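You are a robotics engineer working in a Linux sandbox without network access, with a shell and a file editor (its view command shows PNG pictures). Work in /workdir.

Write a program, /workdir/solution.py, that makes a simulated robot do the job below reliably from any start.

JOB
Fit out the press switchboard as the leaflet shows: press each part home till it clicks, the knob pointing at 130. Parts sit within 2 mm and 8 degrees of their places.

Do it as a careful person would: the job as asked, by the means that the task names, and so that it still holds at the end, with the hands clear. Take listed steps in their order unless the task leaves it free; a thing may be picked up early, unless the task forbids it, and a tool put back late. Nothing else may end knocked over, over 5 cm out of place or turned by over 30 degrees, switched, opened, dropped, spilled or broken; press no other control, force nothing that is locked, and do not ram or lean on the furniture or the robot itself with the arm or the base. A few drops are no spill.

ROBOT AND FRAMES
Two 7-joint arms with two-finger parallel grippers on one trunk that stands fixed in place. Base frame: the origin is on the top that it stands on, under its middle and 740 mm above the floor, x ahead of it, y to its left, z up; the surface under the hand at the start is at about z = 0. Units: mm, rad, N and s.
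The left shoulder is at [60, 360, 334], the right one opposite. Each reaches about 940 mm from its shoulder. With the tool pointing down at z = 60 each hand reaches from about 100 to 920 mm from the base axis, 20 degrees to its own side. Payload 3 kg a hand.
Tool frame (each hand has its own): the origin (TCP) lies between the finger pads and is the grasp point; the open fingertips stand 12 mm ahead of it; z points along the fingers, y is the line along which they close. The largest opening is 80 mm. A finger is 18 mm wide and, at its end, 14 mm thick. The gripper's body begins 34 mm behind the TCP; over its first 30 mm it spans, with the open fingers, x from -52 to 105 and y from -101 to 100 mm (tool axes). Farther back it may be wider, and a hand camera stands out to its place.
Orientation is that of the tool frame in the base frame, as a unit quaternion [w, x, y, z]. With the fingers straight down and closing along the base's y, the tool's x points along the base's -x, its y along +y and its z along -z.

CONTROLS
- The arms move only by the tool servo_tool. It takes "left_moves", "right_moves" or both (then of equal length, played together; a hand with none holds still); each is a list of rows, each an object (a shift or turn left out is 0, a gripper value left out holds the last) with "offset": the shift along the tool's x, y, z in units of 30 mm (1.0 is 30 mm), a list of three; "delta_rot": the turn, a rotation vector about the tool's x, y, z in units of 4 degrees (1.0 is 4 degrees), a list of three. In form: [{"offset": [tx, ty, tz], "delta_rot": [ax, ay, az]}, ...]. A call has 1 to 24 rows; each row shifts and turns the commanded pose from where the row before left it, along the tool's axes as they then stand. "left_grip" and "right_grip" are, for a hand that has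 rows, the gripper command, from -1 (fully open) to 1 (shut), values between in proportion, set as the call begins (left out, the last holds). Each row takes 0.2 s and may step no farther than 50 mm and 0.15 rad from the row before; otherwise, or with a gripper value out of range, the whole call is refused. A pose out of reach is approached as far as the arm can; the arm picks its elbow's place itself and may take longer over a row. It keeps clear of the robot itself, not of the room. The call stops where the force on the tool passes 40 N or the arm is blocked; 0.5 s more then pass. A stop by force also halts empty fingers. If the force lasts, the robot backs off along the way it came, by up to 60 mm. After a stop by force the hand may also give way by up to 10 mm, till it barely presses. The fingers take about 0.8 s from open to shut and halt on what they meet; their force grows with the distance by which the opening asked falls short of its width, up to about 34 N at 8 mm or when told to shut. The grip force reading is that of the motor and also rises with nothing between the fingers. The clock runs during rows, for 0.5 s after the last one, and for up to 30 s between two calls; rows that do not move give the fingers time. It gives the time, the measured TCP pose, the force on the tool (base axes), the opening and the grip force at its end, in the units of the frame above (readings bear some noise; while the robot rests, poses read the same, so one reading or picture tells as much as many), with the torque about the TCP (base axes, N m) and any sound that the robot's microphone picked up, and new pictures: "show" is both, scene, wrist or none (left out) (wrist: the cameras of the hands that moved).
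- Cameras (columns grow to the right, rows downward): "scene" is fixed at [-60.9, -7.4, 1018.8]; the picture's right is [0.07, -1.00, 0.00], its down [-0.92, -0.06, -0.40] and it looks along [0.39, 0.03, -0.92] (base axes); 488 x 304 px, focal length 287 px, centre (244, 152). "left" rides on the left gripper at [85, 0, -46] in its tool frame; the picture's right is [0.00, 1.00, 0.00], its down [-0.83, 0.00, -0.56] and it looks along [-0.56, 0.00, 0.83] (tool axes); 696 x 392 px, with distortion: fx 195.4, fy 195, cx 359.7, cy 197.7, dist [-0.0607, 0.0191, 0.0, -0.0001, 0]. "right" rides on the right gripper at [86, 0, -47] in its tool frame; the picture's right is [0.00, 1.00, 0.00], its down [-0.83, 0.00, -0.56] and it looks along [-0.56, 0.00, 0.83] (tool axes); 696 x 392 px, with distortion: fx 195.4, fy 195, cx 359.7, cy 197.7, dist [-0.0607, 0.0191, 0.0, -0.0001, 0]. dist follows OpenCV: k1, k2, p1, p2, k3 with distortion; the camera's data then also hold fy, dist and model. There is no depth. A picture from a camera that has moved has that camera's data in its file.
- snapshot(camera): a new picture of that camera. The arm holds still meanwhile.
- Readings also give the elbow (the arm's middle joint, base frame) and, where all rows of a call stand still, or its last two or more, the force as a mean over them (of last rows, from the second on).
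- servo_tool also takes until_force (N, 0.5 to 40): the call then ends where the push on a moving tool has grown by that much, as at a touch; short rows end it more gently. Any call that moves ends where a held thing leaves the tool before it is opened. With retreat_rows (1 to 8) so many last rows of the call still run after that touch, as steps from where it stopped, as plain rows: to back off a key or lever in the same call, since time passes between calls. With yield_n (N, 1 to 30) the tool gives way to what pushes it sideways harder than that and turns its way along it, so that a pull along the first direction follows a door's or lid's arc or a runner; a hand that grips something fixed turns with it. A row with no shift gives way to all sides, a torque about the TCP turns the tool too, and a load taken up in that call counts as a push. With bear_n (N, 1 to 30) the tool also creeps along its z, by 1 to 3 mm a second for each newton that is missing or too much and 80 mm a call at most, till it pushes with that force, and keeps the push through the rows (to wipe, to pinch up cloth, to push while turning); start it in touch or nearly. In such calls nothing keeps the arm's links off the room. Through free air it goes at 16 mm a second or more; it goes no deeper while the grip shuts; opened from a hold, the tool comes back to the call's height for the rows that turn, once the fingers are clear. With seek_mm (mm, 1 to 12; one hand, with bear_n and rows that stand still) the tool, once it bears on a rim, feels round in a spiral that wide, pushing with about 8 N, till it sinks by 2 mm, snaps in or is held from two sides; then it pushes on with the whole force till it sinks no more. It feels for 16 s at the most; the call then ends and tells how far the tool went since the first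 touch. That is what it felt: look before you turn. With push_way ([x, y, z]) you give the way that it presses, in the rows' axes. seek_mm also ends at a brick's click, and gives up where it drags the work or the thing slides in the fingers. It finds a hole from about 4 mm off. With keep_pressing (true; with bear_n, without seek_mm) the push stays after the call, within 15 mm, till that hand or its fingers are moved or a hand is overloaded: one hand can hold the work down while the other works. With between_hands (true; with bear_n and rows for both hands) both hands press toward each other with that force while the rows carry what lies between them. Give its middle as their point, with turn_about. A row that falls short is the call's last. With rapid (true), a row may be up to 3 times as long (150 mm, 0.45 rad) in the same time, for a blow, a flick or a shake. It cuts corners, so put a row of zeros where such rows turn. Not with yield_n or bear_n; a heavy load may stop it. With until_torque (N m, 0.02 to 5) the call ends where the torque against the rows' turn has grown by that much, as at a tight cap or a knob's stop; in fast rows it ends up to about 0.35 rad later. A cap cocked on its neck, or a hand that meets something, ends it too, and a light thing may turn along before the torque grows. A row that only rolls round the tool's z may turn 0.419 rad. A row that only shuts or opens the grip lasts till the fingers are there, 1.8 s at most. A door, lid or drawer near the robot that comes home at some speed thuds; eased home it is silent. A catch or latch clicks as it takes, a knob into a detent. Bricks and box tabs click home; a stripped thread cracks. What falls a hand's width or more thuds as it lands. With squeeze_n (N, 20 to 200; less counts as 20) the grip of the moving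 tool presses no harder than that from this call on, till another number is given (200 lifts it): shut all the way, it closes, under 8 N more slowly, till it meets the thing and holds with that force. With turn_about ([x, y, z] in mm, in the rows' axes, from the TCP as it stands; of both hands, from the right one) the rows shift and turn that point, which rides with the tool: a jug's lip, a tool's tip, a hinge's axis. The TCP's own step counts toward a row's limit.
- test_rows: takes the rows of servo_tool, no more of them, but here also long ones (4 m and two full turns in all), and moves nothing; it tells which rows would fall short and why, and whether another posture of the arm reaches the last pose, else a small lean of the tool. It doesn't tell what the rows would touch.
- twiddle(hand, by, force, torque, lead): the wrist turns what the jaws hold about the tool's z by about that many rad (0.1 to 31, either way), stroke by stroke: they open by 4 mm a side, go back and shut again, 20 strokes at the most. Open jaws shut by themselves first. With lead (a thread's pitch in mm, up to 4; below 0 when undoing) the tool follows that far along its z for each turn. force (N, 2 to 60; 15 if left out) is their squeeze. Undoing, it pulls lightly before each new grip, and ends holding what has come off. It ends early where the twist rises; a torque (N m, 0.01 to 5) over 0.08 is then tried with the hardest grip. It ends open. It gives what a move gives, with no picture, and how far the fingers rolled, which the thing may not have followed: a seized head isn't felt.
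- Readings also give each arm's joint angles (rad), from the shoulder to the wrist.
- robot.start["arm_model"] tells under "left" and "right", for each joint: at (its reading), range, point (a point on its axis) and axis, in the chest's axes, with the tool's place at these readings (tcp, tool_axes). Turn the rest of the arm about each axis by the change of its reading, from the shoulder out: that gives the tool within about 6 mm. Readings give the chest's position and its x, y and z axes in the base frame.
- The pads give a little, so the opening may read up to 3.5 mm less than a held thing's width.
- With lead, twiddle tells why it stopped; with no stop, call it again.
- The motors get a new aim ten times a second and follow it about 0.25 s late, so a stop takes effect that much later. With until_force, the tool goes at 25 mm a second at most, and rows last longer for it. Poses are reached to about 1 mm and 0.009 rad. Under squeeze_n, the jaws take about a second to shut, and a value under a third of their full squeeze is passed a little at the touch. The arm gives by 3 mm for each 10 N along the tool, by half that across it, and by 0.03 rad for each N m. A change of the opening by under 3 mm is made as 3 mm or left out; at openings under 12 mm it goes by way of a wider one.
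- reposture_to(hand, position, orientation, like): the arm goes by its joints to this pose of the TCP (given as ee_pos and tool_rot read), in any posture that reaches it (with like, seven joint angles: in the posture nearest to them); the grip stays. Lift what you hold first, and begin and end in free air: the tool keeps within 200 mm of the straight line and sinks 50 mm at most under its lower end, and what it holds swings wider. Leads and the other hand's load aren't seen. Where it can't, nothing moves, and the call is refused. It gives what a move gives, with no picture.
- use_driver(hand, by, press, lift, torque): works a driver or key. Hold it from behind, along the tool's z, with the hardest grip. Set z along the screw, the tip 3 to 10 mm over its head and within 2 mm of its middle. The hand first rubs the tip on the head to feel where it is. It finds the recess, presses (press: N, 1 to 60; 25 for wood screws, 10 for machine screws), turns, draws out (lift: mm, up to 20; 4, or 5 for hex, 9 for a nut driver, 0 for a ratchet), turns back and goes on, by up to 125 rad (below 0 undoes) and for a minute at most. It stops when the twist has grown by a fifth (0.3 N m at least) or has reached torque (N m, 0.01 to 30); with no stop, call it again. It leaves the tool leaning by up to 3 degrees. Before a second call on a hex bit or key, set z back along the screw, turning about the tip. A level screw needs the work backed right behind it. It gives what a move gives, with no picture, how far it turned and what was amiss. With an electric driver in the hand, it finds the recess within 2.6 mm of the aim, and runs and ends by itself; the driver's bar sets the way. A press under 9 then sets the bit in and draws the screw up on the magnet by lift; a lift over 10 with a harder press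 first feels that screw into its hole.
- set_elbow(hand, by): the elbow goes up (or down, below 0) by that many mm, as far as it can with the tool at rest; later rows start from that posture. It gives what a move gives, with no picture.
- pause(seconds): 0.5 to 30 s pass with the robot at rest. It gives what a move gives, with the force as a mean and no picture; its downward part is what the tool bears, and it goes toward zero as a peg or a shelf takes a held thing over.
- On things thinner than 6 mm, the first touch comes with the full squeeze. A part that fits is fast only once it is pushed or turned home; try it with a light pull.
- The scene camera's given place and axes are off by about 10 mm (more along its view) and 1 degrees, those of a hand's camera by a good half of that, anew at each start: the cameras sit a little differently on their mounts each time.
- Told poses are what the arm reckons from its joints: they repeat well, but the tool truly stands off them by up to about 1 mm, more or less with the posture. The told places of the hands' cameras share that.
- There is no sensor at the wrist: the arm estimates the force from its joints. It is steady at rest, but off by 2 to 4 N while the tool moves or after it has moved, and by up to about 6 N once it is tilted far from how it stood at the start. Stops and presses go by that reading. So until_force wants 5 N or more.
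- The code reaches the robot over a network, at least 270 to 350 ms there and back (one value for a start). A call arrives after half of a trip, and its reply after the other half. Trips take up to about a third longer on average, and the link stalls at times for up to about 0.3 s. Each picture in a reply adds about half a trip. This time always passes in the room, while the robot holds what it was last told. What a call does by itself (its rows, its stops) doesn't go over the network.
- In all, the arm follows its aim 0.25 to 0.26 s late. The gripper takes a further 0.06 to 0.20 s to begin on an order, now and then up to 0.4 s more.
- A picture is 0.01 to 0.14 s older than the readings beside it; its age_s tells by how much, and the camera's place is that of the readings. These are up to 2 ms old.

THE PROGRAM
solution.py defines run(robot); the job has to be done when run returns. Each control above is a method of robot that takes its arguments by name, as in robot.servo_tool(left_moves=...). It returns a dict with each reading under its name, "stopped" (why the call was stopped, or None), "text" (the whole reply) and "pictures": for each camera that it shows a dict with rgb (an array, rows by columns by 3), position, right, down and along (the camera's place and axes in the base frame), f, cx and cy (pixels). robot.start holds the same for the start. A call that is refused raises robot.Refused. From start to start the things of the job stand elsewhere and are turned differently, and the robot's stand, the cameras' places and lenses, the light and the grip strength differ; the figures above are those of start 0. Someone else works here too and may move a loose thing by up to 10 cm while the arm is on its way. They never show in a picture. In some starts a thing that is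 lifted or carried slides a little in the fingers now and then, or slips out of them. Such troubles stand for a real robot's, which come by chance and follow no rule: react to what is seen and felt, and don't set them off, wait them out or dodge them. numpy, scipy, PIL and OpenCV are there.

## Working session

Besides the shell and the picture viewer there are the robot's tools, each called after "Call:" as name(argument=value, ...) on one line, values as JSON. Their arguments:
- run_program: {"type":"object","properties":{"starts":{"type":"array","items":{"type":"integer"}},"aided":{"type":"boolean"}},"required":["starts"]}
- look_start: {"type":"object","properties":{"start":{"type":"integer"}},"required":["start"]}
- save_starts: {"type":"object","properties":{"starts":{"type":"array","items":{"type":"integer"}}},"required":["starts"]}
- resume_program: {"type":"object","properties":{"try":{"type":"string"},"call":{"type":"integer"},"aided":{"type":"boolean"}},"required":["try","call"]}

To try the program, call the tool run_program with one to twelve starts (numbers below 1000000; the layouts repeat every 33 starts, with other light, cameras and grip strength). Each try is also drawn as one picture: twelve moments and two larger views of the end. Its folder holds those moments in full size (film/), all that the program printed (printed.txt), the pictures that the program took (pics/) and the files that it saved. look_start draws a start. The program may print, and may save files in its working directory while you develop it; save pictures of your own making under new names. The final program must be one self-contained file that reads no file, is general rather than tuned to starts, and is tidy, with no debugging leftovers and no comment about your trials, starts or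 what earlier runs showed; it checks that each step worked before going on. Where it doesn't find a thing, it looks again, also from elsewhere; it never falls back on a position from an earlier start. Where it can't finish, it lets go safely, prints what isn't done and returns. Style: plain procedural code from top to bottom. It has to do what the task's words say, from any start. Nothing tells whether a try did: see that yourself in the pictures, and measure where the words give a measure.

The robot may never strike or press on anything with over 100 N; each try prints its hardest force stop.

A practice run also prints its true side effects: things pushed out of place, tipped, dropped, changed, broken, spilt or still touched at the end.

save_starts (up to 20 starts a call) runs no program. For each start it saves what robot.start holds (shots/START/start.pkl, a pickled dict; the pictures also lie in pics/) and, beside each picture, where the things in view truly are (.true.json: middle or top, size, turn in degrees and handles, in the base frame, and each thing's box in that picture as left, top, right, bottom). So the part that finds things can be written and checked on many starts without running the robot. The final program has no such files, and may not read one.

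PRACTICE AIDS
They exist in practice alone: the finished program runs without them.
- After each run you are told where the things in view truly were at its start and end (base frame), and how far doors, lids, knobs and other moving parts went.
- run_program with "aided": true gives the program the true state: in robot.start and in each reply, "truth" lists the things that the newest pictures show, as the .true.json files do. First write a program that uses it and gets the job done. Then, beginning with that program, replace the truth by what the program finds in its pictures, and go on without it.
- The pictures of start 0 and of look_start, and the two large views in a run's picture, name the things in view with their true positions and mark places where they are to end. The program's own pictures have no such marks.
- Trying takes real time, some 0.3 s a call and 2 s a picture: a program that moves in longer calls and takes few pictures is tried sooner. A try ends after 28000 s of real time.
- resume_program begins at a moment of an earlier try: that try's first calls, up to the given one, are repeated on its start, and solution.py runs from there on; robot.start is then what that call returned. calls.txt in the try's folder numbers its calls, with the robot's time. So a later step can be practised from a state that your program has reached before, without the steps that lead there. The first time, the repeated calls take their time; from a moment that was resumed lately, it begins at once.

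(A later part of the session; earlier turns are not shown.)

```bash
cd /workdir; cat dev/p6_task.py 2>/dev/null || ls dev
```

```text
# ---------------------------------------------------------------- looking round

# Where the left camera is held and what it is turned to, in the switchboard's frame; mirrored for the right one.
BOARD_VIEWS = [((-40, 250, 300), (-20, 220, 0)), ((0, 130, 220), (20, 10, 60)), ((-110, 0, 220), (10, 0, 60)),
               ((90, 20, 230), (20, 20, 60)), ((0, -120, 230), (20, 0, 60)), ((120, 120, 220), (20, 30, 60)),
               ((-110, 150, 240), (0, 40, 60)), ((20, 100, 300), (0, 70, 60))]
SEARCH_VIEWS = [[((-40, 300, 300), (-40, 290, 0)), ((-140, 110, 280), (-100, 130, 0))],
                [((60, 370, 250), (40, 380, 0)), ((-170, 350, 250), (-170, 350, 0)), ((70, 150, 260), (80, 130, 0)),
                 ((-50, 70, 270), (-10, 50, 60))],
                [((-60, 520, 330), (-60, 520, 0)), ((-220, 170, 330), (-250, 170, 0)),
                 ((120, 240, 300), (200, 220, 0))]]
WIDE_SEARCH = (20, 14, 10, 7, 5, 3, 2)


def view_from(job, hand, joints, tool):
    """A view from a pose of the tool, with the fingers out of the way; None if the hand can't get there."""
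    if not travel(job, hand, joints, tool):
        return None
    if opening(job, hand) < 60:
        set_opening(job, hand, 80)
    return take_view(job, hand)


def look(job, hand, eye, target):
    """A view from a place toward a target; None if the hand can't get there."""
    ways = viewpoints(job, hand, np.array(eye, float), target, airspace(job))[:3]
    return next(filter(None, (view_from(job, hand, joints, tool) for _, joints, tool in ways)), None)


def look_on_board(job, hand, side, eye, target):
    mirror = [1, 1 if side == "left" else -1, 1]
    return look(job, hand, *carry(job["board"], np.array([eye, target]) * mirror))


def calibrate(job, hand, views):
    """Fit the hand camera's mount and the switchboard's pose to views all round it; the pose, or None."""
    level = pose(job["board"][:3, 3] * [1, 1, 0], about(2, turn_vector(job["board"][:3, :3])[2]))
    ground, good, places = [(UNDERLAY + [TABLE], level)], [], []
    for view in itertools.chain(list(views), (look_on_board(job, hand, hand, *ends) for ends in BOARD_VIEWS)):
        if view:
            views += [view] * all(view is not known for known in views)
            fits = [fit(job, [view], SWITCHBOARD, shifted(level, way * view["told"][:3, 2]), ground, WIDE_SEARCH)
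                    for way in (-12, 0, 12)]
            board, share, _ = max(fits, key=lambda result: result[2])
            good, places = (good + [view], places + [board[:3, 3]]) if share > 0.35 else (good, places)
            if len(good) == 6:
                break
    while len(good) > 2:
        system = np.vstack([np.hstack([np.eye(3), -view["told"][:3, :3]]) for view in good])
        ties = np.diag([0, 0, 0.3, 0.05, 0.05, 0.03])
        both = np.linalg.solve(system.T @ system + ties ** 2, system.T @ np.concatenate(places))
        misses = np.linalg.norm((system @ both).reshape(-1, 3) - places, axis=1)
        if misses.max() < 4:
            job["mount"][hand] = pose(both[3:])
            board, share, _ = fit(job, good, SWITCHBOARD, pose(both[:3], level[:3, :3]), ground, (7, 5, 3, 2, 2),
                                  np.diag([20, 20, 2, 0.003, 0.003, 0.1]), level, calibrate=True)
            log(job, "calibrated", hand, len(good), "%.2f" % share, misses, board[:3, 3], job["mount"][hand][:3, 3])  # DEV
            return board if share > 0.3 else None
        del good[misses.argmax()], places[misses.argmax()]
    return None


def find_board(job):
    """Find the switchboard and bring both hands' reckoning into line with it; False if it isn't found."""
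    for hand, y in (("right", -220), ("left", 150), ("right", -480), ("left", 400), ("right", -50)):
        job["board"], job["mount"][hand] = None, pose()
        views = list(filter(None, [look(job, hand, [300, y, 450], [365, y, 0])]))
        board, match = spot_board(job, views[0]) if views else (None, 0)
        if match > 0.5:
            job["board"] = board
            job["board"] = calibrate(job, hand, views)
        if job["board"] is not None:
            break
    else:
        return False
    hand, more = other(hand), []
    board = calibrate(job, hand, more)
    if board is None:
        job["hands"] = [other(hand)]
    else:
        shift = job["shift"][hand] = job["board"][:3, 3] - board[:3, 3]
        job["aim"][hand] = shifted(job["aim"][hand], shift)
        views += [{**view, "told": shifted(view["told"], shift), "tool": shifted(view["tool"], shift)} for view in more]
    job["first views"] = views
    return True


def close_ups(job, place):
    """Views of a place from different sides, one after the other, by the hand that gets round it more easily."""
    blocks, bench, choices = airspace(job), bench_of(job), []
    for hand in job["hands"]:
        ways = []
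        for angle in np.arange(8) * np.pi / 4:
            for slope, distance in ((0.6, 160), (0.35, 200)):
                back = about(2, angle) @ about(1, slope) @ UP
                hidden = cast(bench, place + back * distance, -back[None])[0][0] < distance - 25
                found = [] if hidden else viewpoints(job, hand, place + back * distance, place, blocks)
                if found:
                    ways.append((found[0][0] + 4 * (0.6 - slope), angle, *found[0][1:]))
                    break
        order = []
        while ways:
            costs = [way[0] + 8 * max([np.cos(way[1] - taken[1]) for taken in order] + [0]) for way in ways]
            order.append(ways.pop(np.argmin(costs)))
        cost = sum(way[0] for way in order[:3]) + 6 * max(0, 4 - len(order)) + 3 * is_parked(job, hand)
        choices.append((cost, hand, order))
    _, hand, order = min(choices, key=lambda choice: choice[0])
    return filter(None, (view_from(job, hand, joints, tool) for _, _, joints, tool in order))


def measure(job, part, place, guess=None):
    """Take the part's exact pose from close views of a place; False if it isn't there."""
    views = []
    for view in close_ups(job, place):
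        views.append(view)
        coloured = part["kind"] != "fuse" or not on_panel(job["board"], place)
        if len(views) == 1 and guess is None and coloured and not touching_planes(job, views, part, place):
            break
        if len(views) >= (3 if coloured and part["kind"] != "knob" else 4):
            at, share = pose_from_views(job, views, part, place, guess)
            log(job, "measured", part["kind"], view["hand"], "%.2f" % share, at is not None and (carry(inverse(job["board"]), middle_of(part["kind"], at)), -at[2, :3], job["dev"]))  # DEV
            stands = [bounds(shape, job["board"]) for shape in UNDERLAY]
            if share > 0.27 and clearance(middle_of(part["kind"], at)[None], stands) > 0:
                lowest = min(carry(at, HULLS[part["kind"]]["points"]), key=lambda point: point[2])
                sunk = ground_under(job["board"], lowest) - lowest[2]
                part["pose"] = shifted(at, UP * sunk * (0 < sunk < 5))
                return True
            if share < 0.15 or len(views) > 4:
                break
    return False


def search_views(job, stage):
    views = []
    for side in sorted(HANDS, key=lambda hand: is_parked(job, hand)):
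        for places in SEARCH_VIEWS[stage]:
            views += [look_on_board(job, side, side, *places) or look_on_board(job, other(side), side, *places)]
    return list(filter(None, views))


def find_parts(job, needed):
    """Measure every loose part whose pose isn't known, looking farther and farther for those of the needed kind."""
    views, tried = job.pop("first views", []), {kind: [] for kind in SHAPES}
    for part in job["parts"]:
        if part["pose"] is None and part["guess"] is not None:
            measure(job, part, middle_of(part["kind"], part["guess"]), part["guess"])
        part["guess"] = None
    for stage in range(len(SEARCH_VIEWS) + 1):
        lost = [part for part in job["parts"] if part["pose"] is None]
        if not lost or (stage > 1 and all(part["kind"] != needed for part in lost)):
            return
        if stage < len(SEARCH_VIEWS) and (stage or not views):
            views += search_views(job, stage)
        elif stage:
            views, tried = search_views(job, 0) + search_views(job, 1), {kind: [] for kind in SHAPES}
        for part in lost:
            seen = sightings(job, views, part)
            if stage and part["kind"] == "fuse":
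                seen += line_sightings(job, views, part)
            places = [place for score, place in best_apart(seen) if score > 0.06
                      and all(np.linalg.norm(place - old) > 15 for old in tried[part["kind"]])]
            log(job, "sightings", part["kind"], [carry(inverse(job["board"]), place)[:2] for place in places[:2 + stage]])  # DEV
            for place in places[:2 + stage]:
                if measure(job, part, place):
                    break
                tried[part["kind"]].append(place)


def forget(part, guess):
    part["pose"], part["guess"] = None, guess


def still_there(job, view, part):
    """The part's pose as a new view shows it; None if the view shows that it has been moved."""
    at, share, evidence = fit(job, [view], SHAPES[part["kind"]], part["pose"], scenery(job, part), (4, 2, 2),
                              np.diag([1.5, 1.5, 0.3, 0.005, 0.005, 0.02]))
    log(job, "  still", part["kind"], "%.2f %.0f" % (share, evidence), brief(at, part["pose"]))  # DEV
    if (share < 0.2 and evidence < -8) or gap(at, part["pose"])[0] > 5:
        return None
    return at if share > 0.25 else part["pose"]


# ---------------------------------------------------------------- handling the parts

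def reach(job, hand, tool, height, posture):
    """Bring the tool to a height over a pose, in a posture from which it can go straight down to it."""
    above = shifted(tool, height * UP)
    if np.all(np.less(gap(job["aim"][hand], above), (40, 0.25))):
        if move(job, hand, above, 10, until_force=15) and in_reach(job, hand, tool):
            return True
    for near, pull in ((posture, 3), (joints_of(job, hand), 0.5), (PARKED, 0.25)):
        joints = best_posture(hand, [above, tool], obstacles(job), near, pull)[0]
        if joints is None or let_slip(job, hand):
            return False
        if travel(job, hand, joints, above) and in_reach(job, hand, shifted(tool, -1.5 * UP)):
            return True
    return False


def settle(job, hand, goal):
    """Take out what is left of the tool's distance from a goal."""
    miss = goal[:3, 3] - measured(job, hand)[:3, 3]
    if 0.35 < np.linalg.norm(miss) < 4:
        move(job, hand, shifted(job["aim"][hand], miss))


def rise(job, hand, height):
    """Lift the tool; where the arm can't go straight up, on a slant away from its foot."""
    start = job["aim"][hand]
    away = unit((start[:3, 3] - SHOULDER[hand]) * [1, 1, 0])
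    for slant in (0, 0, 0.2, 0.5):
        move(job, hand, shifted(start, height * (UP + slant * away)), 15)
        if measured(job, hand)[2, 3] > start[2, 3] + height - 15:
            return
        log(job, "rise failed", hand, job["now"]["stopped"], brief(measured(job, hand), start))  # DEV


def nothing_moved(job, hand, part, place):
    """Look once more at a part and its neighbours; those that have been moved are forgotten."""
    view = take_view(job, hand)
    near = [thing for thing in loose_parts(job) if np.linalg.norm(thing["pose"][:3, 3] - place) < 200]
    for thing, at in [(thing, still_there(job, view, thing)) for thing in near]:
        if at is None and not thing["doubted"]:
            forget(thing, thing["pose"])
        elif at is not None and thing is part:
            part["pose"] = at
        thing["doubted"] = at is None
    return all(thing["pose"] is not None for thing in near)


def work_loose(job, hand, tool):
    """Draw up a part that sticks, for as long as it creeps, by a pull too light to lift what it sticks in."""
    pull, heights = 13 if on_panel(job["board"], tool[:3, 3]) else 21, []
    while len(heights) < 8 or heights[-1] > heights[-8] + 0.5:
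        hold_still(job, hand, 6, bear_n=pull, push_way=tool[2, :3].tolist())
        job["aim"][hand] = measured(job, hand)
        heights.append(job["aim"][hand][2, 3] - tool[2, 3])
        if heights[-1] > 14:
            break
    log(job, "  worked loose", np.array(heights), job["now"][hand + "_force"], opening(job, hand))  # DEV


def grip(job, hand, tool, grasp):
    """Shut the jaws on a part and lift it; False, and the jaws open again, if it isn't between them or stays stuck."""
    settle(job, hand, tool)
    set_opening(job, hand, 0)
    log(job, "  gripped", opening(job, hand), grasp["width"], job["now"][hand + "_force"])  # DEV
    if abs(opening(job, hand) - grasp["width"]) < 3 + 0.12 * grasp["width"]:
        move(job, hand, shifted(tool, 14 * UP), 7, until_force=12)
        log(job, "  lifted", brief(measured(job, hand), tool), job["now"]["stopped"], job["now"][hand + "_force"])  # DEV
        job["held"][hand] = grasp["width"]
        if measured(job, hand)[2, 3] < tool[2, 3] + 10 and not let_slip(job, hand):
            work_loose(job, hand, tool)
        if measured(job, hand)[2, 3] > tool[2, 3] + 10 and job["now"][hand + "_force"][2] > -10:
            return True
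        job["held"][hand] = None
        move(job, hand, tool, 5, until_force=8)
    set_opening(job, hand, grasp["gape"])
    return False


def shove(job, hand, tool, shift):
    """Push gently along a shift and draw back a little; False if the part wouldn't slide."""
    move(job, hand, shifted(tool, shift), 5, until_force=8)
    log(job, "  shoved", brief(measured(job, hand), tool), job["now"]["stopped"], job["now"][hand + "_force"])  # DEV
    gone = gap(measured(job, hand), tool)[0]
    move(job, hand, shifted(job["aim"][hand], -min(gone, 6) * unit(shift)))
    return gone > 15


def begin_leg(job, part, leg):
    """Take or push a part as planned, unless it or a neighbour has been moved; the hand ends up in the air."""
    hand, tool, before, done = leg["hand"], leg["pick"], part["pose"], False
    set_opening(job, hand, leg["grasp"]["gape"] if "grasp" in leg else 0)
    if reach(job, hand, tool, LIFT, leg["postures"][0]):
        if not nothing_moved(job, hand, part, tool[:3, 3]):
            return
        tool = part["pose"] @ inverse(before) @ tool
        forget(part, part["pose"])
        if move(job, hand, shifted(tool, 40 * UP), until_force=15) or not job["now"]["stopped"]:
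            move(job, hand, tool, 8, until_force=15)
        log(job, "  at pick", brief(measured(job, hand), tool), job["now"]["stopped"], job["now"][hand + "_force"])  # DEV
        if gap(measured(job, hand), tool)[0] < 3:
            done = grip(job, hand, tool, leg["grasp"]) if "grasp" in leg else shove(job, hand, tool, leg["shift"])
        if done and "shift" in leg:
            forget(part, leg["target"])
        rise(job, hand, tool[2, 3] + LIFT - job["aim"][hand][2, 3])
    part["misses"] = 0 if done else part["misses"] + 1
    job["failed"] += [(hand, tool)] * (not done)


def has_slid(job, view, part, grasp):
    """Whether a view shows that the held part no longer sits in the hand as it was taken."""
    at, axes = view["tool"] @ inverse(grasp), view["tool"][:3, :3]
    spread = np.kron(np.eye(2), axes) * [1, 0.8, 1, 0.005, 0.01, 0.005]
    fits = [fit(job, [view], SHAPES[part["kind"]], shifted(at, axes @ shift), scenery(job, part), (3, 2, 2), spread, at)
            for shift in lattice((-1.5, 1.5), [0], (-1.5, 1.5))]
    _, share, evidence = max(fits, key=lambda result: result[2])
    log(job, "  in hand", "%.2f %.0f" % (share, evidence), "SLID" * bool(share < 0.25 and evidence < -8))  # DEV
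    return share < 0.25 and evidence < -8


def board_in(job, view, part, grasp):
    """The switchboard's pose as a view shows it; if it has been shifted on the bench, that is taken over."""
    known = job["board"]
    held = SHAPES[part["kind"]], view["tool"] @ inverse(grasp)
    others = [(UNDERLAY + [TABLE], known), held] + scenery(job, part)[1:]
    near = fit(job, [view], SWITCHBOARD, known, others, (3, 2, 2), np.diag([0.7, 0.7, 0.4, 0.001, 0.001, 0.003]))
    far = fit(job, [view], SWITCHBOARD, known, others, WIDE_SEARCH, np.diag([20, 20, 0.3, 0.001, 0.001, 0.1]))
    log(job, "  board", "%.2f" % near[1], brief(near[0], known), "far %.2f" % far[1], brief(far[0], known), "MOVED" * bool(far[1] > max(0.3, near[1] + 0.1)))  # DEV
    if far[1] > max(0.3, near[1] + 0.1):
        job["board"] = far[0]
        for thing in job["parts"]:
            thing["pose"] = far[0] @ inverse(known) @ thing["pose"] if thing["seated"] else thing["pose"]
        return far[0]
    return near[0] if near[1] > 0.3 else known


def clicked(job):
    return any(word in sound for sound in job["heard"] for word in ("snap", "click"))


def knob_seen(job, hand, part, at, shifts):
    """The knob's pose near a given one, with its pointer as a new view shows it; None if it isn't made out."""
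    view = take_view(job, hand)
    spread = np.kron(np.eye(2), at[:3, :3]) * [1, 1, 1, 0.02, 0.02, 0.3]
    body = max((fit(job, [view], SHAPES["knob"][:3], shifted(at, shift), scenery(job, part), (3, 2, 2), spread)
                for shift in shifts), key=lambda result: result[2])[0]
    fits = [fit(job, [view], SHAPES["knob"], start, scenery(job, part), (2, 2, 2), spread)
            for start in (at, pointer_turned(job, [view], at), pointer_turned(job, [view], body))]
    found, share, _ = max(fits, key=lambda result: result[2])
    log(job, "  pointer", [(round(r[2]), round(np.degrees(turn_vector((inverse(at) @ r[0])[:3, :3]))[2], 1)) for r in fits], brief(found, at), "%.2f" % share)  # DEV
    return found if share > 0.27 else None


def aim_pointer(job, part, hand, grasp, above):
    """Turn the held knob till it is seen to lie as at a pose above its seat; the grasp is corrected."""
    for _ in range(3):
        tool = measured(job, hand)
        at = tool @ inverse(grasp["tool"])
        seen = knob_seen(job, hand, part, at, lattice((-4, 0, 4), [0], (-4, 0, 4)) @ tool[:3, :3].T)
        if seen is None:
            return
        grasp["tool"] = inverse(seen) @ tool
        move(job, hand, above @ grasp["tool"], 10, until_force=15)
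        if gap(at, seen)[1] < 0.05:
            return


def feel_in(job, part, hand, grasp, target, width):
    """Feel the held part into its socket, searching so many mm wide; how far it then stands above its seat."""
    above = shifted(target, (19 if part["kind"] == "cover" else 14) * UP)
    move(job, hand, above @ grasp["tool"], 10, until_force=15)
    if part["kind"] == "knob":
        aim_pointer(job, part, hand, grasp, above)
    tool = target @ grasp["tool"]
    settle(job, hand, above @ grasp["tool"])
    log(job, "  at lead", brief(measured(job, hand), above @ grasp["tool"]), job["now"]["stopped"])  # DEV
    force = 8 if part["kind"] == "knob" else 12
    hold_still(job, hand, 10, bear_n=force, seek_mm=width, push_way=(-tool[2, :3]).tolist())
    job["aim"][hand] = measured(job, hand)
    log(job, "  pushed", brief(measured(job, hand), tool), job["heard"], job["now"]["stopped"], job["now"]["text"][-330:].replace("\n", " / "))  # DEV
    return (measured(job, hand)[:3, 3] - tool[:3, 3])[2]


def come_over(job, part):
    """Bring closed fingertips over a part that stands in its socket; the hand and its pose in touch, or None."""
    top = carry(part["pose"], [0, 0, HULLS[part["kind"]]["points"][:, 2].max() + 12])
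    tools = np.array([pose(top, about(2, yaw) @ about(0, np.pi)) for yaw in np.arange(24) * np.pi / 12])
    blocks = obstacles(job, part)
    room = tightness(tools, 0, 0, blocks)
    ways = [(hand, tool, cost, *best_posture(hand, [shifted(tool, HOVER * UP), tool], blocks, joints_of(job, hand)))
            for hand in job["hands"] for tool, cost in zip(tools, room) if np.isfinite(cost)]
    ways = [way for way in ways if way[3] is not None]
    for _ in range(5 if ways else 0):
        hand, tool, _, joints, _ = min(ways, key=lambda way: way[2] + way[4] + 4 * failures(job, *way[:2]))
        set_opening(job, hand, 0)
        if reach(job, hand, tool, HOVER, joints):
            return hand, tool
        job["failed"].append((hand, tool))
    return None


def press_home(job, part):
    """Press on the top of a part till it clicks, provided that it is felt there and, if the knob, points right."""
    hand, tool = come_over(job, part) or (None, None)
    if hand and part["kind"] == "knob":
        seen = knob_seen(job, hand, part, part["pose"], [2 * UP, 5 * UP])
        if seen is not None and abs(turn_vector((inverse(part["pose"]) @ seen)[:3, :3])[2]) > 0.075:
            return
    if hand:
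        if move(job, hand, shifted(tool, 11 * UP), 10, until_force=15):
            move(job, hand, shifted(tool, -4 * UP), 1, until_force=6)
        log(job, "  touched", brief(measured(job, hand), tool), job["heard"], job["now"]["stopped"], job["now"][hand + "_force"])  # DEV
        for force in (18, 30):
            if not clicked(job) and -2 < (measured(job, hand) - tool)[2, 3] < 10:
                hold_still(job, hand, 8, bear_n=force, yield_n=3)
                job["aim"][hand] = measured(job, hand)
        log(job, "  pressed", brief(measured(job, hand), tool), job["heard"], job["now"]["stopped"], job["now"][hand + "_force"])  # DEV
        rise(job, hand, HOVER + 20)


def let_go(job, hand, spread, height):
    set_opening(job, hand, spread)
    job["held"][hand] = None
    rise(job, hand, height)


def lay_down(job, part, hand, grasp, tool, spread):
    """Lower the held part toward a tool pose till it touches, and open the jaws so wide."""
    if move(job, hand, shifted(tool, 35 * UP), 15, until_force=15):
        move(job, hand, shifted(tool, 0.5 * UP), 6, until_force=10)
    log(job, "  laid", brief(measured(job, hand), tool), job["now"]["stopped"])  # DEV
    forget(part, tool @ inverse(grasp["tool"]))
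    let_go(job, hand, spread, LIFT)


def seat_part(job, part, hand, grasp, seat):
    """Put the part that is held over its socket in, let go and press it home; False if it didn't go in."""
    seat = inverse(job["board"]) @ seat
    for width in (4, 7):
        view = take_view(job, hand)
        if has_slid(job, view, part, grasp["tool"]):
            return False
        job["heard"].clear()
        target = board_in(job, view, part, grasp["tool"]) @ seat
        proud = feel_in(job, part, hand, grasp, target, width)
        if let_slip(job, hand):
            return False
        if clicked(job) or proud < (4.5 if part["kind"] == "knob" else 7.5):
            let_go(job, hand, grasp["width"] + 8, HOVER + 20)
            part["pose"] = target
            if not clicked(job):
                press_home(job, part)
            part["seated"] = clicked(job)
            if not part["seated"]:
                forget(part, shifted(target, proud * UP))
            return True
        rise(job, hand, HOVER - proud)
    return False


def deliver(job, part, leg):
    """Carry the held part to its target, and seat it or lay it down there; plan anew where that fails."""
    hand, grasp, first, may_seat = leg["hand"], leg["grasp"].copy(), leg, True
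    for _ in range(5):
        tool = leg["target"] @ grasp["tool"]
        if not reach(job, hand, tool, HOVER if leg["seated"] else LIFT, leg["postures"][1]):
            job["failed"] += [(hand, tool)] * (not let_slip(job, hand))
        elif not leg["seated"]:
            return lay_down(job, part, hand, grasp, tool, grasp["spread"])
        elif seat_part(job, part, hand, grasp, leg["target"]):
            return
        else:
            may_seat = False
        if let_slip(job, hand):
            break
        grasp["cost"], grasp["pick"] = 0, first["pick"]
        held = {**part, "pose": measured(job, hand) @ inverse(grasp["tool"])}
        leg = plan_leg(job, held, np.array([grasp]), [hand], may_seat)
        log(job, "replan", describe(job, leg))  # DEV
        if not leg:
            break
    back = not let_slip(job, hand) and reach(job, hand, first["pick"], LIFT, first["postures"][0])
    here = measured(job, hand)
    below = shifted(here, (ground_under(job["board"], here[:3, 3]) - here[2, 3]) * UP)
    log(job, "gave up", part["kind"], opening(job, hand), back, measured(job, hand)[:3, 3], job["heard"], job["now"]["stopped"])  # DEV
    if let_slip(job, hand):
        job["held"][hand] = None
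        forget(part, shifted(below, 12 * UP) @ inverse(grasp["tool"]))
        rise(job, hand, max(0, 140 - here[2, 3]))
    else:
        lay_down(job, part, hand, grasp, first["pick"] if back else below, grasp["gape"])


def empty_hands(job):
    """Set down whatever is held, right where it is, and lift both hands clear."""
    for hand in HANDS:
        here = job["aim"][hand] = measured(job, hand)
        if job["held"][hand]:
            move(job, hand, shifted(here, (ground_under(job["board"], here[:3, 3]) - here[2, 3]) * UP), until_force=10)
            let_go(job, hand, min(80, job["held"][hand] + 12), LIFT)
        elif here[2, 3] < 120:
            rise(job, hand, LIFT)


def make_a_move(job, kind):
    """Find the loose parts and move the one that is next; False if there is no move to make or it broke off."""
    try:
        find_parts(job, kind)
        part, leg = next_leg(job, kind)
        if leg:
            begin_leg(job, part, leg)
            if job["held"][leg["hand"]]:
                deliver(job, part, leg)
        return bool(leg)
    except Exception as trouble:
        print("A move broke off:", trouble)
        log(job, "Traceback", __import__("traceback").format_exc())  # DEV
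        empty_hands(job)
        return False


def fit_part(job, kind):
    """Get a part of this kind into its seat; True once it has clicked home. When stuck, all is measured anew."""
    waiting, job["reserved"], tries = [part for part in job["parts"] if not part["seated"]], [], 24
    while tries > 0 and not any(part["seated"] for part in waiting):
        tries -= 1
        if not make_a_move(job, kind):
            log(job, "stuck", kind)  # DEV
            tries -= 5
            for part in loose_parts(job):
                forget(part, part["pose"])
    return any(part["seated"] for part in waiting)


def start_job(robot):
    """All that the program knows and keeps track of."""
    job = {"robot": robot, "now": robot.start, "heard": [], "failed": [], "board": None, "to do": list(SEATS),
           "hands": HANDS, "held": dict.fromkeys(HANDS), "shift": dict.fromkeys(HANDS, np.zeros(3)),
           "mount": dict.fromkeys(HANDS, pose()), "aim": {}, "camera to tool": {},
           "parts": [{"kind": kind, "pose": None, "guess": None, "doubted": False, "misses": 0, "seated": False}
                     for kind, _ in SEATS]}
    for hand in HANDS:
        job["aim"][hand] = measured(job, hand)
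        job["camera to tool"][hand] = inverse(told_camera(robot.start["pictures"][hand])) @ job["aim"][hand]
    return job


def run(robot):
    job = start_job(robot)
    for hand in HANDS:
        x, y, _ = job["aim"][hand][:3, 3]
        if x > 420:
            move(job, hand, pose([420, y + 0.35 * (SHOULDER[hand][1] - y), 370], job["aim"][hand][:3, :3]), 30)
    to_do = job["to do"]
    if find_board(job):
        while to_do and fit_part(job, to_do[0][0]):
            to_do.pop(0)
    for hand in HANDS:
        park(job, hand)
    print("Not done: " + ", ".join(kind for kind, _ in to_do) if to_do else "All parts have clicked home.")
```

```bash
cd /workdir; tail -12 runs/046_start457/calls.txt | cut -c1-420; grep -n "" runs/046_start457/calls.txt | tail -40 | cut -c1-200 | head -30
```

```text
605 1147.3 s reposture_to
606 1147.6 s test_rows
607 1147.9 s snapshot
608 1150.1 s servo_tool
609 1151.1 s servo_tool
610 1155.3 s servo_tool
611 1159.7 s servo_tool
612 1160.8 s servo_tool
613 1162.4 s servo_tool
614 1165.2 s reposture_to
615 1167.5 s reposture_to
616 1169.8 s reposture_to
577:577 1086.9 s servo_tool
578:578 1088.7 s servo_tool
579:579 1090.2 s servo_tool
580:580 1092.8 s reposture_to
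581:581 1096.1 s reposture_to
582:582 1098.4 s reposture_to
583:583 1098.7 s test_rows
584:584 1099.0 s snapshot
585:585 1101.4 s servo_tool
586:586 1104.9 s servo_tool
587:587 1107.3 s servo_tool
588:588 1109.1 s servo_tool
589:589 1113.3 s servo_tool
590:590 1115.4 s reposture_to
591:591 1118.2 s reposture_to
592:592 1121.2 s reposture_to
593:593 1121.5 s test_rows
594:594 1121.8 s snapshot
595:595 1124.5 s servo_tool
596:596 1126.9 s servo_tool
597:597 1127.9 s servo_tool
598:598 1129.6 s servo_tool
599:599 1131.0 s servo_tool
600:600 1132.8 s servo_tool
601:601 1136.8 s servo_tool
602:602 1140.0 s servo_tool
603:603 1143.4 s servo_tool
604:604 1145.6 s servo_tool
605:605 1147.3 s reposture_to
606:606 1147.6 s test_rows
```

```bash
cd /workdir; cat dev/p3_arm.py
```

```text
# ---------------------------------------------------------------- the arms' geometry

SHOULDER = {"left": np.array([60.0, 360.0, 334.0]), "right": np.array([60.0, -360.0, 334.0])}
SENSE = {"left": np.array([-1, 1, -1, 1, -1, 1, -1.0]), "right": np.ones(7)}
MIRROR = {"left": np.array([1, -1, 1]), "right": np.ones(3)}
UPPER_ARM, FOREARM, WRIST = np.array([82.5, 0, 316]), np.array([-82.5, 0, 384]), np.array([-88.0, 0, 207])
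JOINT_LOW = np.array([-2.862, -1.728, -2.862, 0.105, -2.862, -0.576, -3.648])
JOINT_HIGH = np.array([2.862, 1.728, 2.862, 3.037, 2.862, 2.6, 2.077])
PARKED = np.array([-1.1, -0.65, 0.0, 2.4, 0.0, 1.39, -0.8])
CAMERA = pose([85, 0, -46], np.array([[0, 1, 0], [-0.8266, 0, -0.5628], [-0.5628, 0, 0.8266]]).T)

# Balls (x, y, z, radius) that cover the right arm's links, each in the frame that it rides on; the left is mirrored.
LINK_BALLS = [np.array(balls, float) for balls in (
    [[-85, 0, -290, 91], [-10, 0, -280, 91], [0, 0, -190, 66], [0, 0, -110, 64]],
    [[0, -60, -10, 66], [0, 60, 0, 66], [0, 0, 0, 62]],
    [[0, 15, 85, 62], [0, 0, 165, 60], [20, 15, 240, 62], [82, 52, 316, 60], [82, -52, 316, 60]],
    [[-65, -15, 75, 62], [-82, 0, 160, 58]],
    [[0, 45, -160, 48], [0, 80, -85, 42], [0, 70, 0, 56], [0, 0, 0, 56]],
    [[-88, 0, -20, 52], [-88, 0, 25, 48], [-88, 0, 65, 46]],
    [[0, y, z, 30] for y in (-78, -39, 0, 39, 78) for z in (-58, -98)]
    + [[0, -65, -142, 30], [0, 65, -142, 30], [-32, 0, -66, 26], [88, 0, -64, 25], [50, 0, -86, 12]]
    + [[0, y, z, 15] for y in (-52, -18, 18, 52) for z in (-22, 0)])]
RADII = np.concatenate([balls[:, 3] for balls in LINK_BALLS])
LINK_OF = np.concatenate([[i] * len(balls) for i, balls in enumerate(LINK_BALLS)])
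WRIST_BALL = np.nonzero(LINK_OF == 4)[0][-1]
SELF_PAIRS = np.nonzero(LINK_OF[None] >= LINK_OF[:, None] + np.where(LINK_OF[:, None] < 2, 3, 4))


def hand_points(width):
    """Points on the two fingers, opened to this width, and on the rest of the hand, in the tool frame."""
    sections = [(12, 7, 0, 13), (9.5, 9, 0, 14), (2, 9, 0, 14), (-6, 9, 0, 15), (-15, 10, 9, 21), (-25, 10.5, 12, 26),
                (-34, 10.5, 2, 26)]
    fingers = np.vstack([lattice((-x, 0, x), side * (width / 2 + np.linspace(inner, outer, 3)), [z])
                         for z, x, inner, outer in sections for side in (-1, 1)])
    along = np.linspace(-102, 102, 17)
    ring = np.linspace(0, 2 * np.pi, 12, endpoint=False)
    body = np.vstack([
        lattice((-17, 0, 17), along, [-34]), lattice((-20, 20), along, (-42, -58, -75, -92, -110)),
        lattice((-52, -42, -33), (-17, -6, 6, 17), [-46]), lattice([-52], (-17, -6, 6, 17), (-58, -70, -83)),
        carry(pose([88, 0, -63], CAMERA[:3, :3]), lattice((-15, 0, 15), (-13, 0, 13), (-13, 0, 13))),
        [[35, 0, -88], [50, 0, -82], [65, 0, -76]],
        np.column_stack([44 * np.cos(ring), 44 * np.sin(ring), np.full(12, -116)])])
    return fingers, body


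def link_frames(hand, joints):
    """Places and axes of the links, from the foot to the tool, for postures (n, 7)."""
    q = np.atleast_2d(joints) * SENSE[hand]
    shoulder = np.broadcast_to(SHOULDER[hand], (len(q), 3))
    first = about(2, q[:, 0])
    upper = first @ about(1, q[:, 1]) @ about(2, q[:, 2])
    elbow = shoulder + upper @ UPPER_ARM
    fore = upper @ about(1, q[:, 3])
    wrist = elbow + fore @ FOREARM
    fifth = fore @ about(2, q[:, 4])
    sixth = fifth @ about(1, q[:, 5])
    return [(shoulder, np.broadcast_to(np.eye(3), first.shape)), (shoulder, first), (shoulder, upper), (elbow, fore),
            (wrist, fifth), (wrist, sixth), (wrist + sixth @ WRIST, sixth @ about(2, q[:, 6]))]


def tool_pose(hand, joints):
    place, rot = link_frames(hand, joints)[-1]
    return pose(place[0], rot[0])


def ball_places(hand, joints):
    return np.concatenate([place[:, None] + (balls[:, :3] * MIRROR[hand]) @ rot.transpose(0, 2, 1)
                           for (place, rot), balls in zip(link_frames(hand, joints), LINK_BALLS)], 1)


def postures(hand, tool, steps=72):
    """All postures that reach a tool pose, for a row of angles of the last joint."""
    q7 = np.linspace(JOINT_LOW[6] + 0.08, JOINT_HIGH[6] - 0.08, steps) * SENSE[hand][6]
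    sixth = tool[:3, :3] @ about(2, -q7)
    reach = tool[:3, 3] - sixth @ WRIST - SHOULDER[hand]
    a, b = np.linalg.norm(UPPER_ARM), np.linalg.norm(FOREARM)
    cos_bend = ((reach ** 2).sum(1) - a * a - b * b) / (2 * a * b)
    q4 = np.arccos(np.clip(cos_bend, -1, 1)) + np.arctan2(82.5, 316) + np.arctan2(82.5, 384)
    in_fore = about(1, -q4) @ UPPER_ARM + FOREARM
    in_sixth = np.einsum("nji,nj->ni", sixth, reach)
    sin5 = -in_sixth[:, 1] / in_fore[:, 0]
    valid = (np.abs(cos_bend) < 1) & (np.abs(sin5) < 1)
    q4, q7, sixth, in_fore, in_sixth, sin5 = (v[valid] for v in (q4, q7, sixth, in_fore, in_sixth, sin5))
    found = []
    for q5 in (np.arcsin(sin5), np.pi - np.arcsin(sin5)):
        q6 = np.arctan2(in_fore[:, 0] * np.cos(q5), in_fore[:, 2]) - np.arctan2(in_sixth[:, 0], in_sixth[:, 2])
        upper = sixth @ about(1, -q6) @ about(2, -q5) @ about(1, -q4)
        for s in (1, -1):
            found.append(np.column_stack([
                np.arctan2(s * upper[:, 1, 2], s * upper[:, 0, 2]), s * np.arccos(np.clip(upper[:, 2, 2], -1, 1)),
                np.arctan2(s * upper[:, 2, 1], -s * upper[:, 2, 0]), q4, q5, q6, q7]))
    q = np.vstack(found) * SENSE[hand]
    q[:, :6] = (q[:, :6] + np.pi) % (2 * np.pi) - np.pi
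    return q[np.all((q > JOINT_LOW + 0.05) & (q < JOINT_HIGH - 0.05), axis=1)]


def joints_of(job, hand):
    return np.array(job["now"][hand + "_joint angles"])


def other(hand):
    return HANDS[1 - HANDS.index(hand)]


def room_left(hand, joints, blocks, other_joints, links=7):
    """Least distance of the arm's first links from the room, and the room that the arm has from the robot itself."""
    balls = ball_places(hand, joints).astype(np.float32)
    moving = (LINK_OF > 1) & (LINK_OF < links)
    to_room = clearance(balls[:, moving], blocks, RADII[moving])
    i, j = SELF_PAIRS
    to_self = (np.linalg.norm(balls[:, i] - balls[:, j], axis=2) - RADII[i] - RADII[j]).min(1)
    others = ball_places(other(hand), other_joints)[0].astype(np.float32)
    squares = (balls ** 2).sum(2)[:, :, None] + (others ** 2).sum(1) - 2 * balls @ others.T
    to_other = (np.sqrt(np.maximum(squares, 0)) - RADII[:, None] - RADII - 25 * (LINK_OF > 0)).min((1, 2))
    wrist = balls[:, WRIST_BALL]
    to_shoulder, to_trunk = np.linalg.norm(wrist - SHOULDER[other(hand)], axis=1), np.linalg.norm(wrist[:, :2], axis=1)
    return to_room, np.min([to_self - 10, to_other - 15, to_shoulder - 262, to_trunk - 203], axis=0)


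def to_feet(places):
    """How far some places are from the nearer arm's foot, on the level."""
    return np.min([np.linalg.norm((places - foot)[..., :2], axis=-1) for foot in SHOULDER.values()], axis=0)


def off_feet(tools):
    """At which of some tool poses the hand keeps clear of both arms' feet."""
    balls, clear = LINK_BALLS[-1], np.ones(len(tools), bool)
    for shoulder in SHOULDER.values():
        near = np.linalg.norm((tools[:, :3, 3] - shoulder)[:, :2], axis=1) < 280
        places = balls[:, :3] @ tools[near, :3, :3].transpose(0, 2, 1) + tools[near, None, :3, 3] - shoulder
        for *middle, radius in LINK_BALLS[0]:
            clear[near] &= np.all(np.linalg.norm(places - middle, axis=2) - balls[:, 3] > radius + 22, axis=1)
    return clear


def strain(hand, joints, blocks):
    """How awkward postures are: near limits, stretched, elbow low or close to something. Infinite if unsafe."""
    to_room, to_robot = room_left(hand, joints, blocks, PARKED, links=6)
    margin = np.minimum(joints - JOINT_LOW, JOINT_HIGH - joints)
    frames = link_frames(hand, joints)
    cost = (np.maximum(0, 1 - margin / 0.35) ** 2).sum(1) * 2 + np.maximum(0, 1.2 - joints[:, 3]) * 3
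    cost += np.maximum(0, 560 - frames[3][0][:, 2]) / 200 + joints ** 2 @ [0.1, 0, 0.1, 0, 0.05, 0, 0]
    cost += np.maximum(0, 0.4 - joints[:, 5]) * 3
    across = -np.sign(SHOULDER[hand][1]) * frames[4][0][:, 1]
    cost += np.maximum(0, across - 120) / 70 + np.maximum(0, 45 - to_room) / 25 + np.maximum(0, 45 - to_robot) / 25
    return np.where((to_room > 12) & (to_robot > 12), cost, np.inf)


def rated_postures(hand, tools, blocks):
    """The postures at the first of some nearby tool poses from which the rest can be reached, and their strain."""
    costs = later = None
    for tool in tools[::-1]:
        q = postures(hand, tool)
        own = strain(hand, q, blocks) if len(q) else np.zeros(0)
        if later is not None:
            change = np.abs(q[:, None] - later[None]).max(2)
            onward = np.where(change < 0.7, costs + np.maximum(0, change - 0.3) * 3, np.inf)
            own = np.maximum(own, onward.min(1, initial=np.inf))
        costs, later = own[np.isfinite(own)], q[np.isfinite(own)]
        if not len(later):
            break
    return later, costs


def best_posture(hand, tools, blocks, near=PARKED, pull=0.25):
    """The easiest of those postures, drawn toward a given one, and its cost; None if there is none."""
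    q, costs = rated_postures(hand, tools, blocks)
    costs = costs + pull * np.linalg.norm(q - near, axis=1)
    return (q[costs.argmin()], costs.min()) if len(q) else (None, np.inf)


# ---------------------------------------------------------------- moving

def measured(job, hand):
    w, x, y, z = job["now"][hand + "_tool_rot"]
    return pose(job["now"][hand + "_ee_pos"] + job["shift"][hand], Rotation.from_quat([x, y, z, w]).as_matrix())


def opening(job, hand):
    return job["now"][hand + "_gripper_width"]


def let_slip(job, hand):
    """Whether a part that the hand had taken has left it."""
    return bool(job["held"][hand]) and opening(job, hand) < 0.3 * job["held"][hand]


def note_reply(job, hand, reply, aim):
    """Keep a reply and the pose that the hand is now told to hold; True if it got there."""
    job["now"] = reply
    if reply.get("heard"):
        job["heard"].append(str(reply["heard"]))
        log(job, "    heard", reply["heard"], __import__("sys")._getframe(2).f_code.co_name, __import__("sys")._getframe(3).f_code.co_name)  # DEV
    distance, angle = gap(aim, measured(job, hand))
    arrived = not reply["stopped"] and distance < 4 and angle < 0.04
    job["aim"][hand] = aim if arrived else measured(job, hand)
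    return arrived


def rows_through(job, hand, tools):
    steps = [inverse(a) @ b for a, b in zip([job["aim"][hand], *tools], tools)]
    return {hand + "_moves": [{"offset": (step[:3, 3] / 30).tolist(),
                               "delta_rot": (np.degrees(turn_vector(step[:3, :3])) / 4).tolist()} for step in steps]}


def line_to(job, hand, goal, step):
    """Poses on the straight line from the tool's to a goal, about step mm apart."""
    start = job["aim"][hand]
    distance, angle = gap(start, goal)
    count = int(np.clip(np.ceil(max(distance / step, angle / 0.1)), 1, 24))
    change = np.append(goal[:3, 3] - start[:3, 3], turn_vector(goal[:3, :3] @ start[:3, :3].T))
    return [nudged(start, change * (k + 1) / count, start[:3, 3]) for k in range(count)]


def follow(job, hand, tools, **options):
    """Take the tool through some poses, one a row; True if it got to the last."""
    try:
        return note_reply(job, hand, job["robot"].servo_tool(**rows_through(job, hand, tools), **options), tools[-1])
    except job["robot"].Refused:
        log(job, "rows refused", hand, __import__("sys").exc_info()[1])  # DEV
        return False


def move(job, hand, goal, step=20.0, **options):
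    return follow(job, hand, line_to(job, hand, goal, step), **options)


def in_reach(job, hand, goal):
    """Whether the arm itself reckons that it can go straight to a goal."""
    reply = job["robot"].test_rows(**rows_through(job, hand, line_to(job, hand, goal, 10)))
    if "fall short" in reply["text"]: log(job, "out of reach", hand, np.round(joints_of(job, hand), 2).tolist(), goal[:3, 3], reply["text"][:150])  # DEV
    return "fall short" not in reply["text"]


def hold_still(job, hand, rows=1, **options):
    return note_reply(job, hand, job["robot"].servo_tool(**{hand + "_moves": [{}] * rows}, **options), job["aim"][hand])


def set_opening(job, hand, width, **options):
    hold_still(job, hand, **{hand + "_grip": float(np.clip(1 - width / 40, -1, 1))}, **options)


def ways_free(job, hand, starts, ends, blocks):
    """Which straight ways through the joints keep clear, or as clear as their ends let them.

    A held part also stays low and over the bench.
    """
    share = np.linspace(0, 1, int(np.abs(ends - starts).max() / 0.09) + 3)
    q = (starts[:, None] * (1 - share[:, None]) + ends[:, None] * share[:, None]).reshape(-1, 7)
    rooms = list(room_left(hand, q, blocks, joints_of(job, other(hand))))
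    if job["held"][hand]:
        place, rot = link_frames(hand, q)[-1]
        on_board = carry(inverse(job["board"]), place)
        rooms += [clearance((place + rot[:, :, 2] * 10)[:, None], blocks, 40.0),
                  np.minimum(on_board - [-330, -480, 0], [300, 700, 450] - on_board).min(1)]
    free, slope = np.ones(len(starts), bool), 20 * np.maximum(np.abs(ends - starts).max(1, keepdims=True) - 0.5, 0)
    for room, wanted in zip(rooms, (30, 18, 15, 0)):
        room = room.reshape(len(starts), -1)
        easing = np.minimum(room[:, :1] + slope * share, room[:, -1:] + slope * (1 - share)) - 4
        free &= np.all(room >= np.minimum(wanted, easing), axis=1)
    return free


def shortened(job, hand, path, blocks):
    """A row of postures without those that can be left out; the first is dropped too."""
    if len(path) < 2:
        return []
    free = ways_free(job, hand, np.tile(path[0], (len(path) - 1, 1)), np.array(path[1:]), blocks)
    farthest = np.nonzero(free)[0].max(initial=0) + 1
    return [path[farthest]] + shortened(job, hand, path[farthest:], blocks)


def find_path(job, hand, start, goal, blocks):
    """Postures to go through, the goal last, found by growing trees from both ends; None if there is no way."""
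    random, trees = np.random.default_rng(0), ([[start]], [[goal]])
    easy, tried = np.array([0, -0.1, 0, 2.0, 0, 1.1, 0]), set()
    for spread in np.linspace(0.1, 0.7, 10):
        pairs = sorted(set(itertools.product(*(range(len(tree)) for tree in trees))) - tried,
                       key=lambda pair: np.linalg.norm(trees[0][pair[0]][-1] - trees[1][pair[1]][-1]))[:40]
        tried.update(pairs)
        joined = [trees[0][i] + trees[1][j][::-1] for i, j in pairs]
        ends = np.array([(trees[0][i][-1], trees[1][j][-1]) for i, j in pairs]).reshape(-1, 2, 7)
        free = ways_free(job, hand, ends[:, 0], ends[:, 1], blocks) if pairs else []
        if np.any(free):
            path = min(itertools.compress(joined, free), key=lambda p: np.linalg.norm(np.diff(p, axis=0), axis=1).sum())
            return shortened(job, hand, path, blocks)
        for tree in trees:
            share, lift = random.uniform(0, 1, (2, 50, 1))
            via = start * (1 - share) + goal * share
            via += (easy - via) * lift * [0.3, 1, 0.6, 1, 0.6, 1, 0] + random.normal(0, spread, via.shape)
            tips = np.array([branch[-1] for branch in tree])
            distances, nearest = cKDTree(tips).query(via)
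            via = tips[nearest] + (via - tips[nearest]) * np.minimum(1, 1.2 / distances)[:, None]
            via = np.clip(via, JOINT_LOW + 0.15, JOINT_HIGH - 0.15)
            to_room, to_robot = room_left(hand, via, blocks, joints_of(job, other(hand)))
            good = (to_room > 35) & (to_robot > 20) & ways_free(job, hand, tips[nearest], via, blocks)
            tree += [tree[k] + [q] for k, q in zip(nearest[good], via[good])]
    return None


def level_path(job, hand, start, goal, blocks):
    """Postures, the goal last, that carry the tool low and in short steps round the arm's foot; or None."""
    ends, rots = link_frames(hand, np.array([start, goal]))[-1]
    count = int(max(np.linalg.norm(ends[1] - ends[0]) / 110, np.abs(goal - start).max() / 0.55)) + 2
    first, last = (ends - SHOULDER[hand]) @ [1, 1j, 0]
    for lift, (bulge, droop) in itertools.product((15, 35, 60, 90, 130), ((0, 0), (0.25, 0), (0.25, 0.6))):
        paths, costs = start[None, None], np.zeros(1)
        for share in np.arange(1, count) / count:
            place = first * (last / first) ** share * (1 + bulge * np.sin(np.pi * share))
            place = SHOULDER[hand] * [1, 1, 0] + [place.real, place.imag, ends[:, 2].max() + lift]
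            rot = tool_pose(hand, start + (goal - start) * share)[:3, :3]
            ahead = rots[0, :, 2] * (1 - share) + rots[1, :, 2] * share - droop * UP
            options = postures(hand, pose(place, Rotation.align_vectors([ahead], [rot[:, 2]])[0].as_matrix() @ rot))
            to_room, to_robot = room_left(hand, options, blocks, PARKED) if len(options) else (0, 0)
            options = options[(to_room > 25) & (to_robot > 15)].reshape(-1, 7)
            if not len(options):
                break
            totals = costs + ((options[:, None] - paths[:, -1]) ** 2).sum(2)
            paths, costs = np.concatenate([paths[totals.argmin(1)], options[:, None]], 1), totals.min(1)
        else:
            path = np.vstack([paths[(costs + ((paths[:, -1] - goal) ** 2).sum(1)).argmin()], goal])
            if np.abs(np.diff(path, axis=0)).max() < 1.9 and ways_free(job, hand, path[:-1], path[1:], blocks).all():
                return list(path[1:])
    return None


def glide(job, hand, joints, tool):
    """The tool's way of a move by the joints, gone in rows; given up where the elbow comes near something."""
    start = joints_of(job, hand)
    postures_on_way = np.linspace(start, joints, int(np.abs(joints - start) @ [20, 20, 15, 15, 8, 8, 8]) + 2)[1:]
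    tools = [tool_pose(hand, q) for q in postures_on_way[:-1]] + [tool]
    for first in range(0, len(tools), 12):
        arrived = follow(job, hand, tools[first:first + 12], until_force=20)
        if not arrived or room_left(hand, joints_of(job, hand), obstacles(job), PARKED, links=5)[0] < 20:
            log(job, "glide failed", hand, job["now"]["stopped"], brief(measured(job, hand), tools[min(first + 11, len(tools) - 1)]))  # DEV
            return False
    return True


def swing(job, hand, joints, tool):
    """One move by the joints, halved while the tool would stray far from a straight line."""
    start = joints_of(job, hand)
    places = link_frames(hand, np.linspace(start, joints, 9))[-1][0]
    stray = np.linalg.norm(places - np.linspace(places[0], places[-1], 9), axis=1).max()
    if stray > 150 or places[:, 2].min() < min(places[0, 2], places[-1, 2]) - 35:
        middle = (start + joints) / 2
        if not swing(job, hand, middle, tool_pose(hand, middle)):
            return False
    x, y, z, w = Rotation.from_matrix(tool[:3, :3]).as_quat().tolist()
    try:
        reply = job["robot"].reposture_to(hand=hand, position=(tool[:3, 3] - job["shift"][hand]).tolist(),
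                                          orientation=[w, x, y, z], like=joints.tolist())
    except job["robot"].Refused:
        log(job, "refused", hand, np.round(start, 2).tolist(), np.round(joints, 2).tolist(), __import__("sys").exc_info()[1])  # DEV
        return glide(job, hand, joints, tool)
    if reply["stopped"]:  # DEV
        log(job, "swing stopped", hand, np.round(joints, 2), reply[hand + "_joint angles"], reply["stopped"])  # DEV
    return note_reply(job, hand, reply, tool)


def is_parked(job, hand):
    return np.abs(joints_of(job, hand) - PARKED).max() < 0.4


def park(job, hand):
    for _ in range(4):
        if is_parked(job, hand) or travel(job, hand, PARKED):
            return
        move(job, hand, shifted(job["aim"][hand], np.clip(400 - job["aim"][hand][2, 3], 0, 60) * UP), until_force=15)


def travel(job, hand, joints, tool=None):
    """Bring the arm to a posture through free air, the other arm parked first; True if it got there."""
    if joints is not PARKED:
        park(job, other(hand))
    if not is_parked(job, other(hand)) and room_left(hand, joints, [], joints_of(job, other(hand)))[1] < 18:
        log(job, "other arm in the way", hand)  # DEV
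        return False
    way = job, hand, joints_of(job, hand), joints, airspace(job)
    path = job["held"][hand] and level_path(*way) or find_path(*way)
    if job["held"][hand]: log(job, "  carry", level_path(*way) is not None, path and [tool_pose(hand, q)[:3, 3].round().tolist() for q in path])  # DEV
    if path is None:
        log(job, "no path", hand, np.round(joints_of(job, hand), 2).tolist(), np.round(joints, 2).tolist())  # DEV
        return False
    tools = [tool_pose(hand, q) for q in path[:-1]] + [tool_pose(hand, joints) if tool is None else tool]
    for q, at in zip(path, tools):
        before = joints_of(job, hand)
        if not swing(job, hand, q, at):
            if job["now"]["stopped"] and not let_slip(job, hand):
                swing(job, hand, before, tool_pose(hand, before))
            return False
    return True


def viewpoints(job, hand, eye, target, blocks):
    """Ways to hold the camera at eye with the target in view and clear of the fingers, the easiest first."""
    ahead = unit(np.asarray(target, float) - eye)
    base = unit(np.cross(ahead, [0.3, 1, 0.1]))
    found = []
    for roll in np.arange(12) * np.pi / 6:
        right = turn(ahead * roll) @ base
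        for nod in (0.05, 0.4):
            camera = pose(eye, np.column_stack([right, np.cross(ahead, right), ahead]) @ about(0, -nod))
            tool = camera @ inverse(CAMERA)
            tool[:3, :3] = turn(turn_vector(tool[:3, :3]))
            hand_balls = LINK_BALLS[-1]
            if clearance(carry(tool, hand_balls[:, :3]), blocks, hand_balls[:, 3]) < 22:
                continue
            joints, cost = best_posture(hand, [tool], blocks, joints_of(job, hand))
            if joints is not None:
                found.append((cost + nod, joints, tool))
    return sorted(found, key=lambda way: way[0])
```

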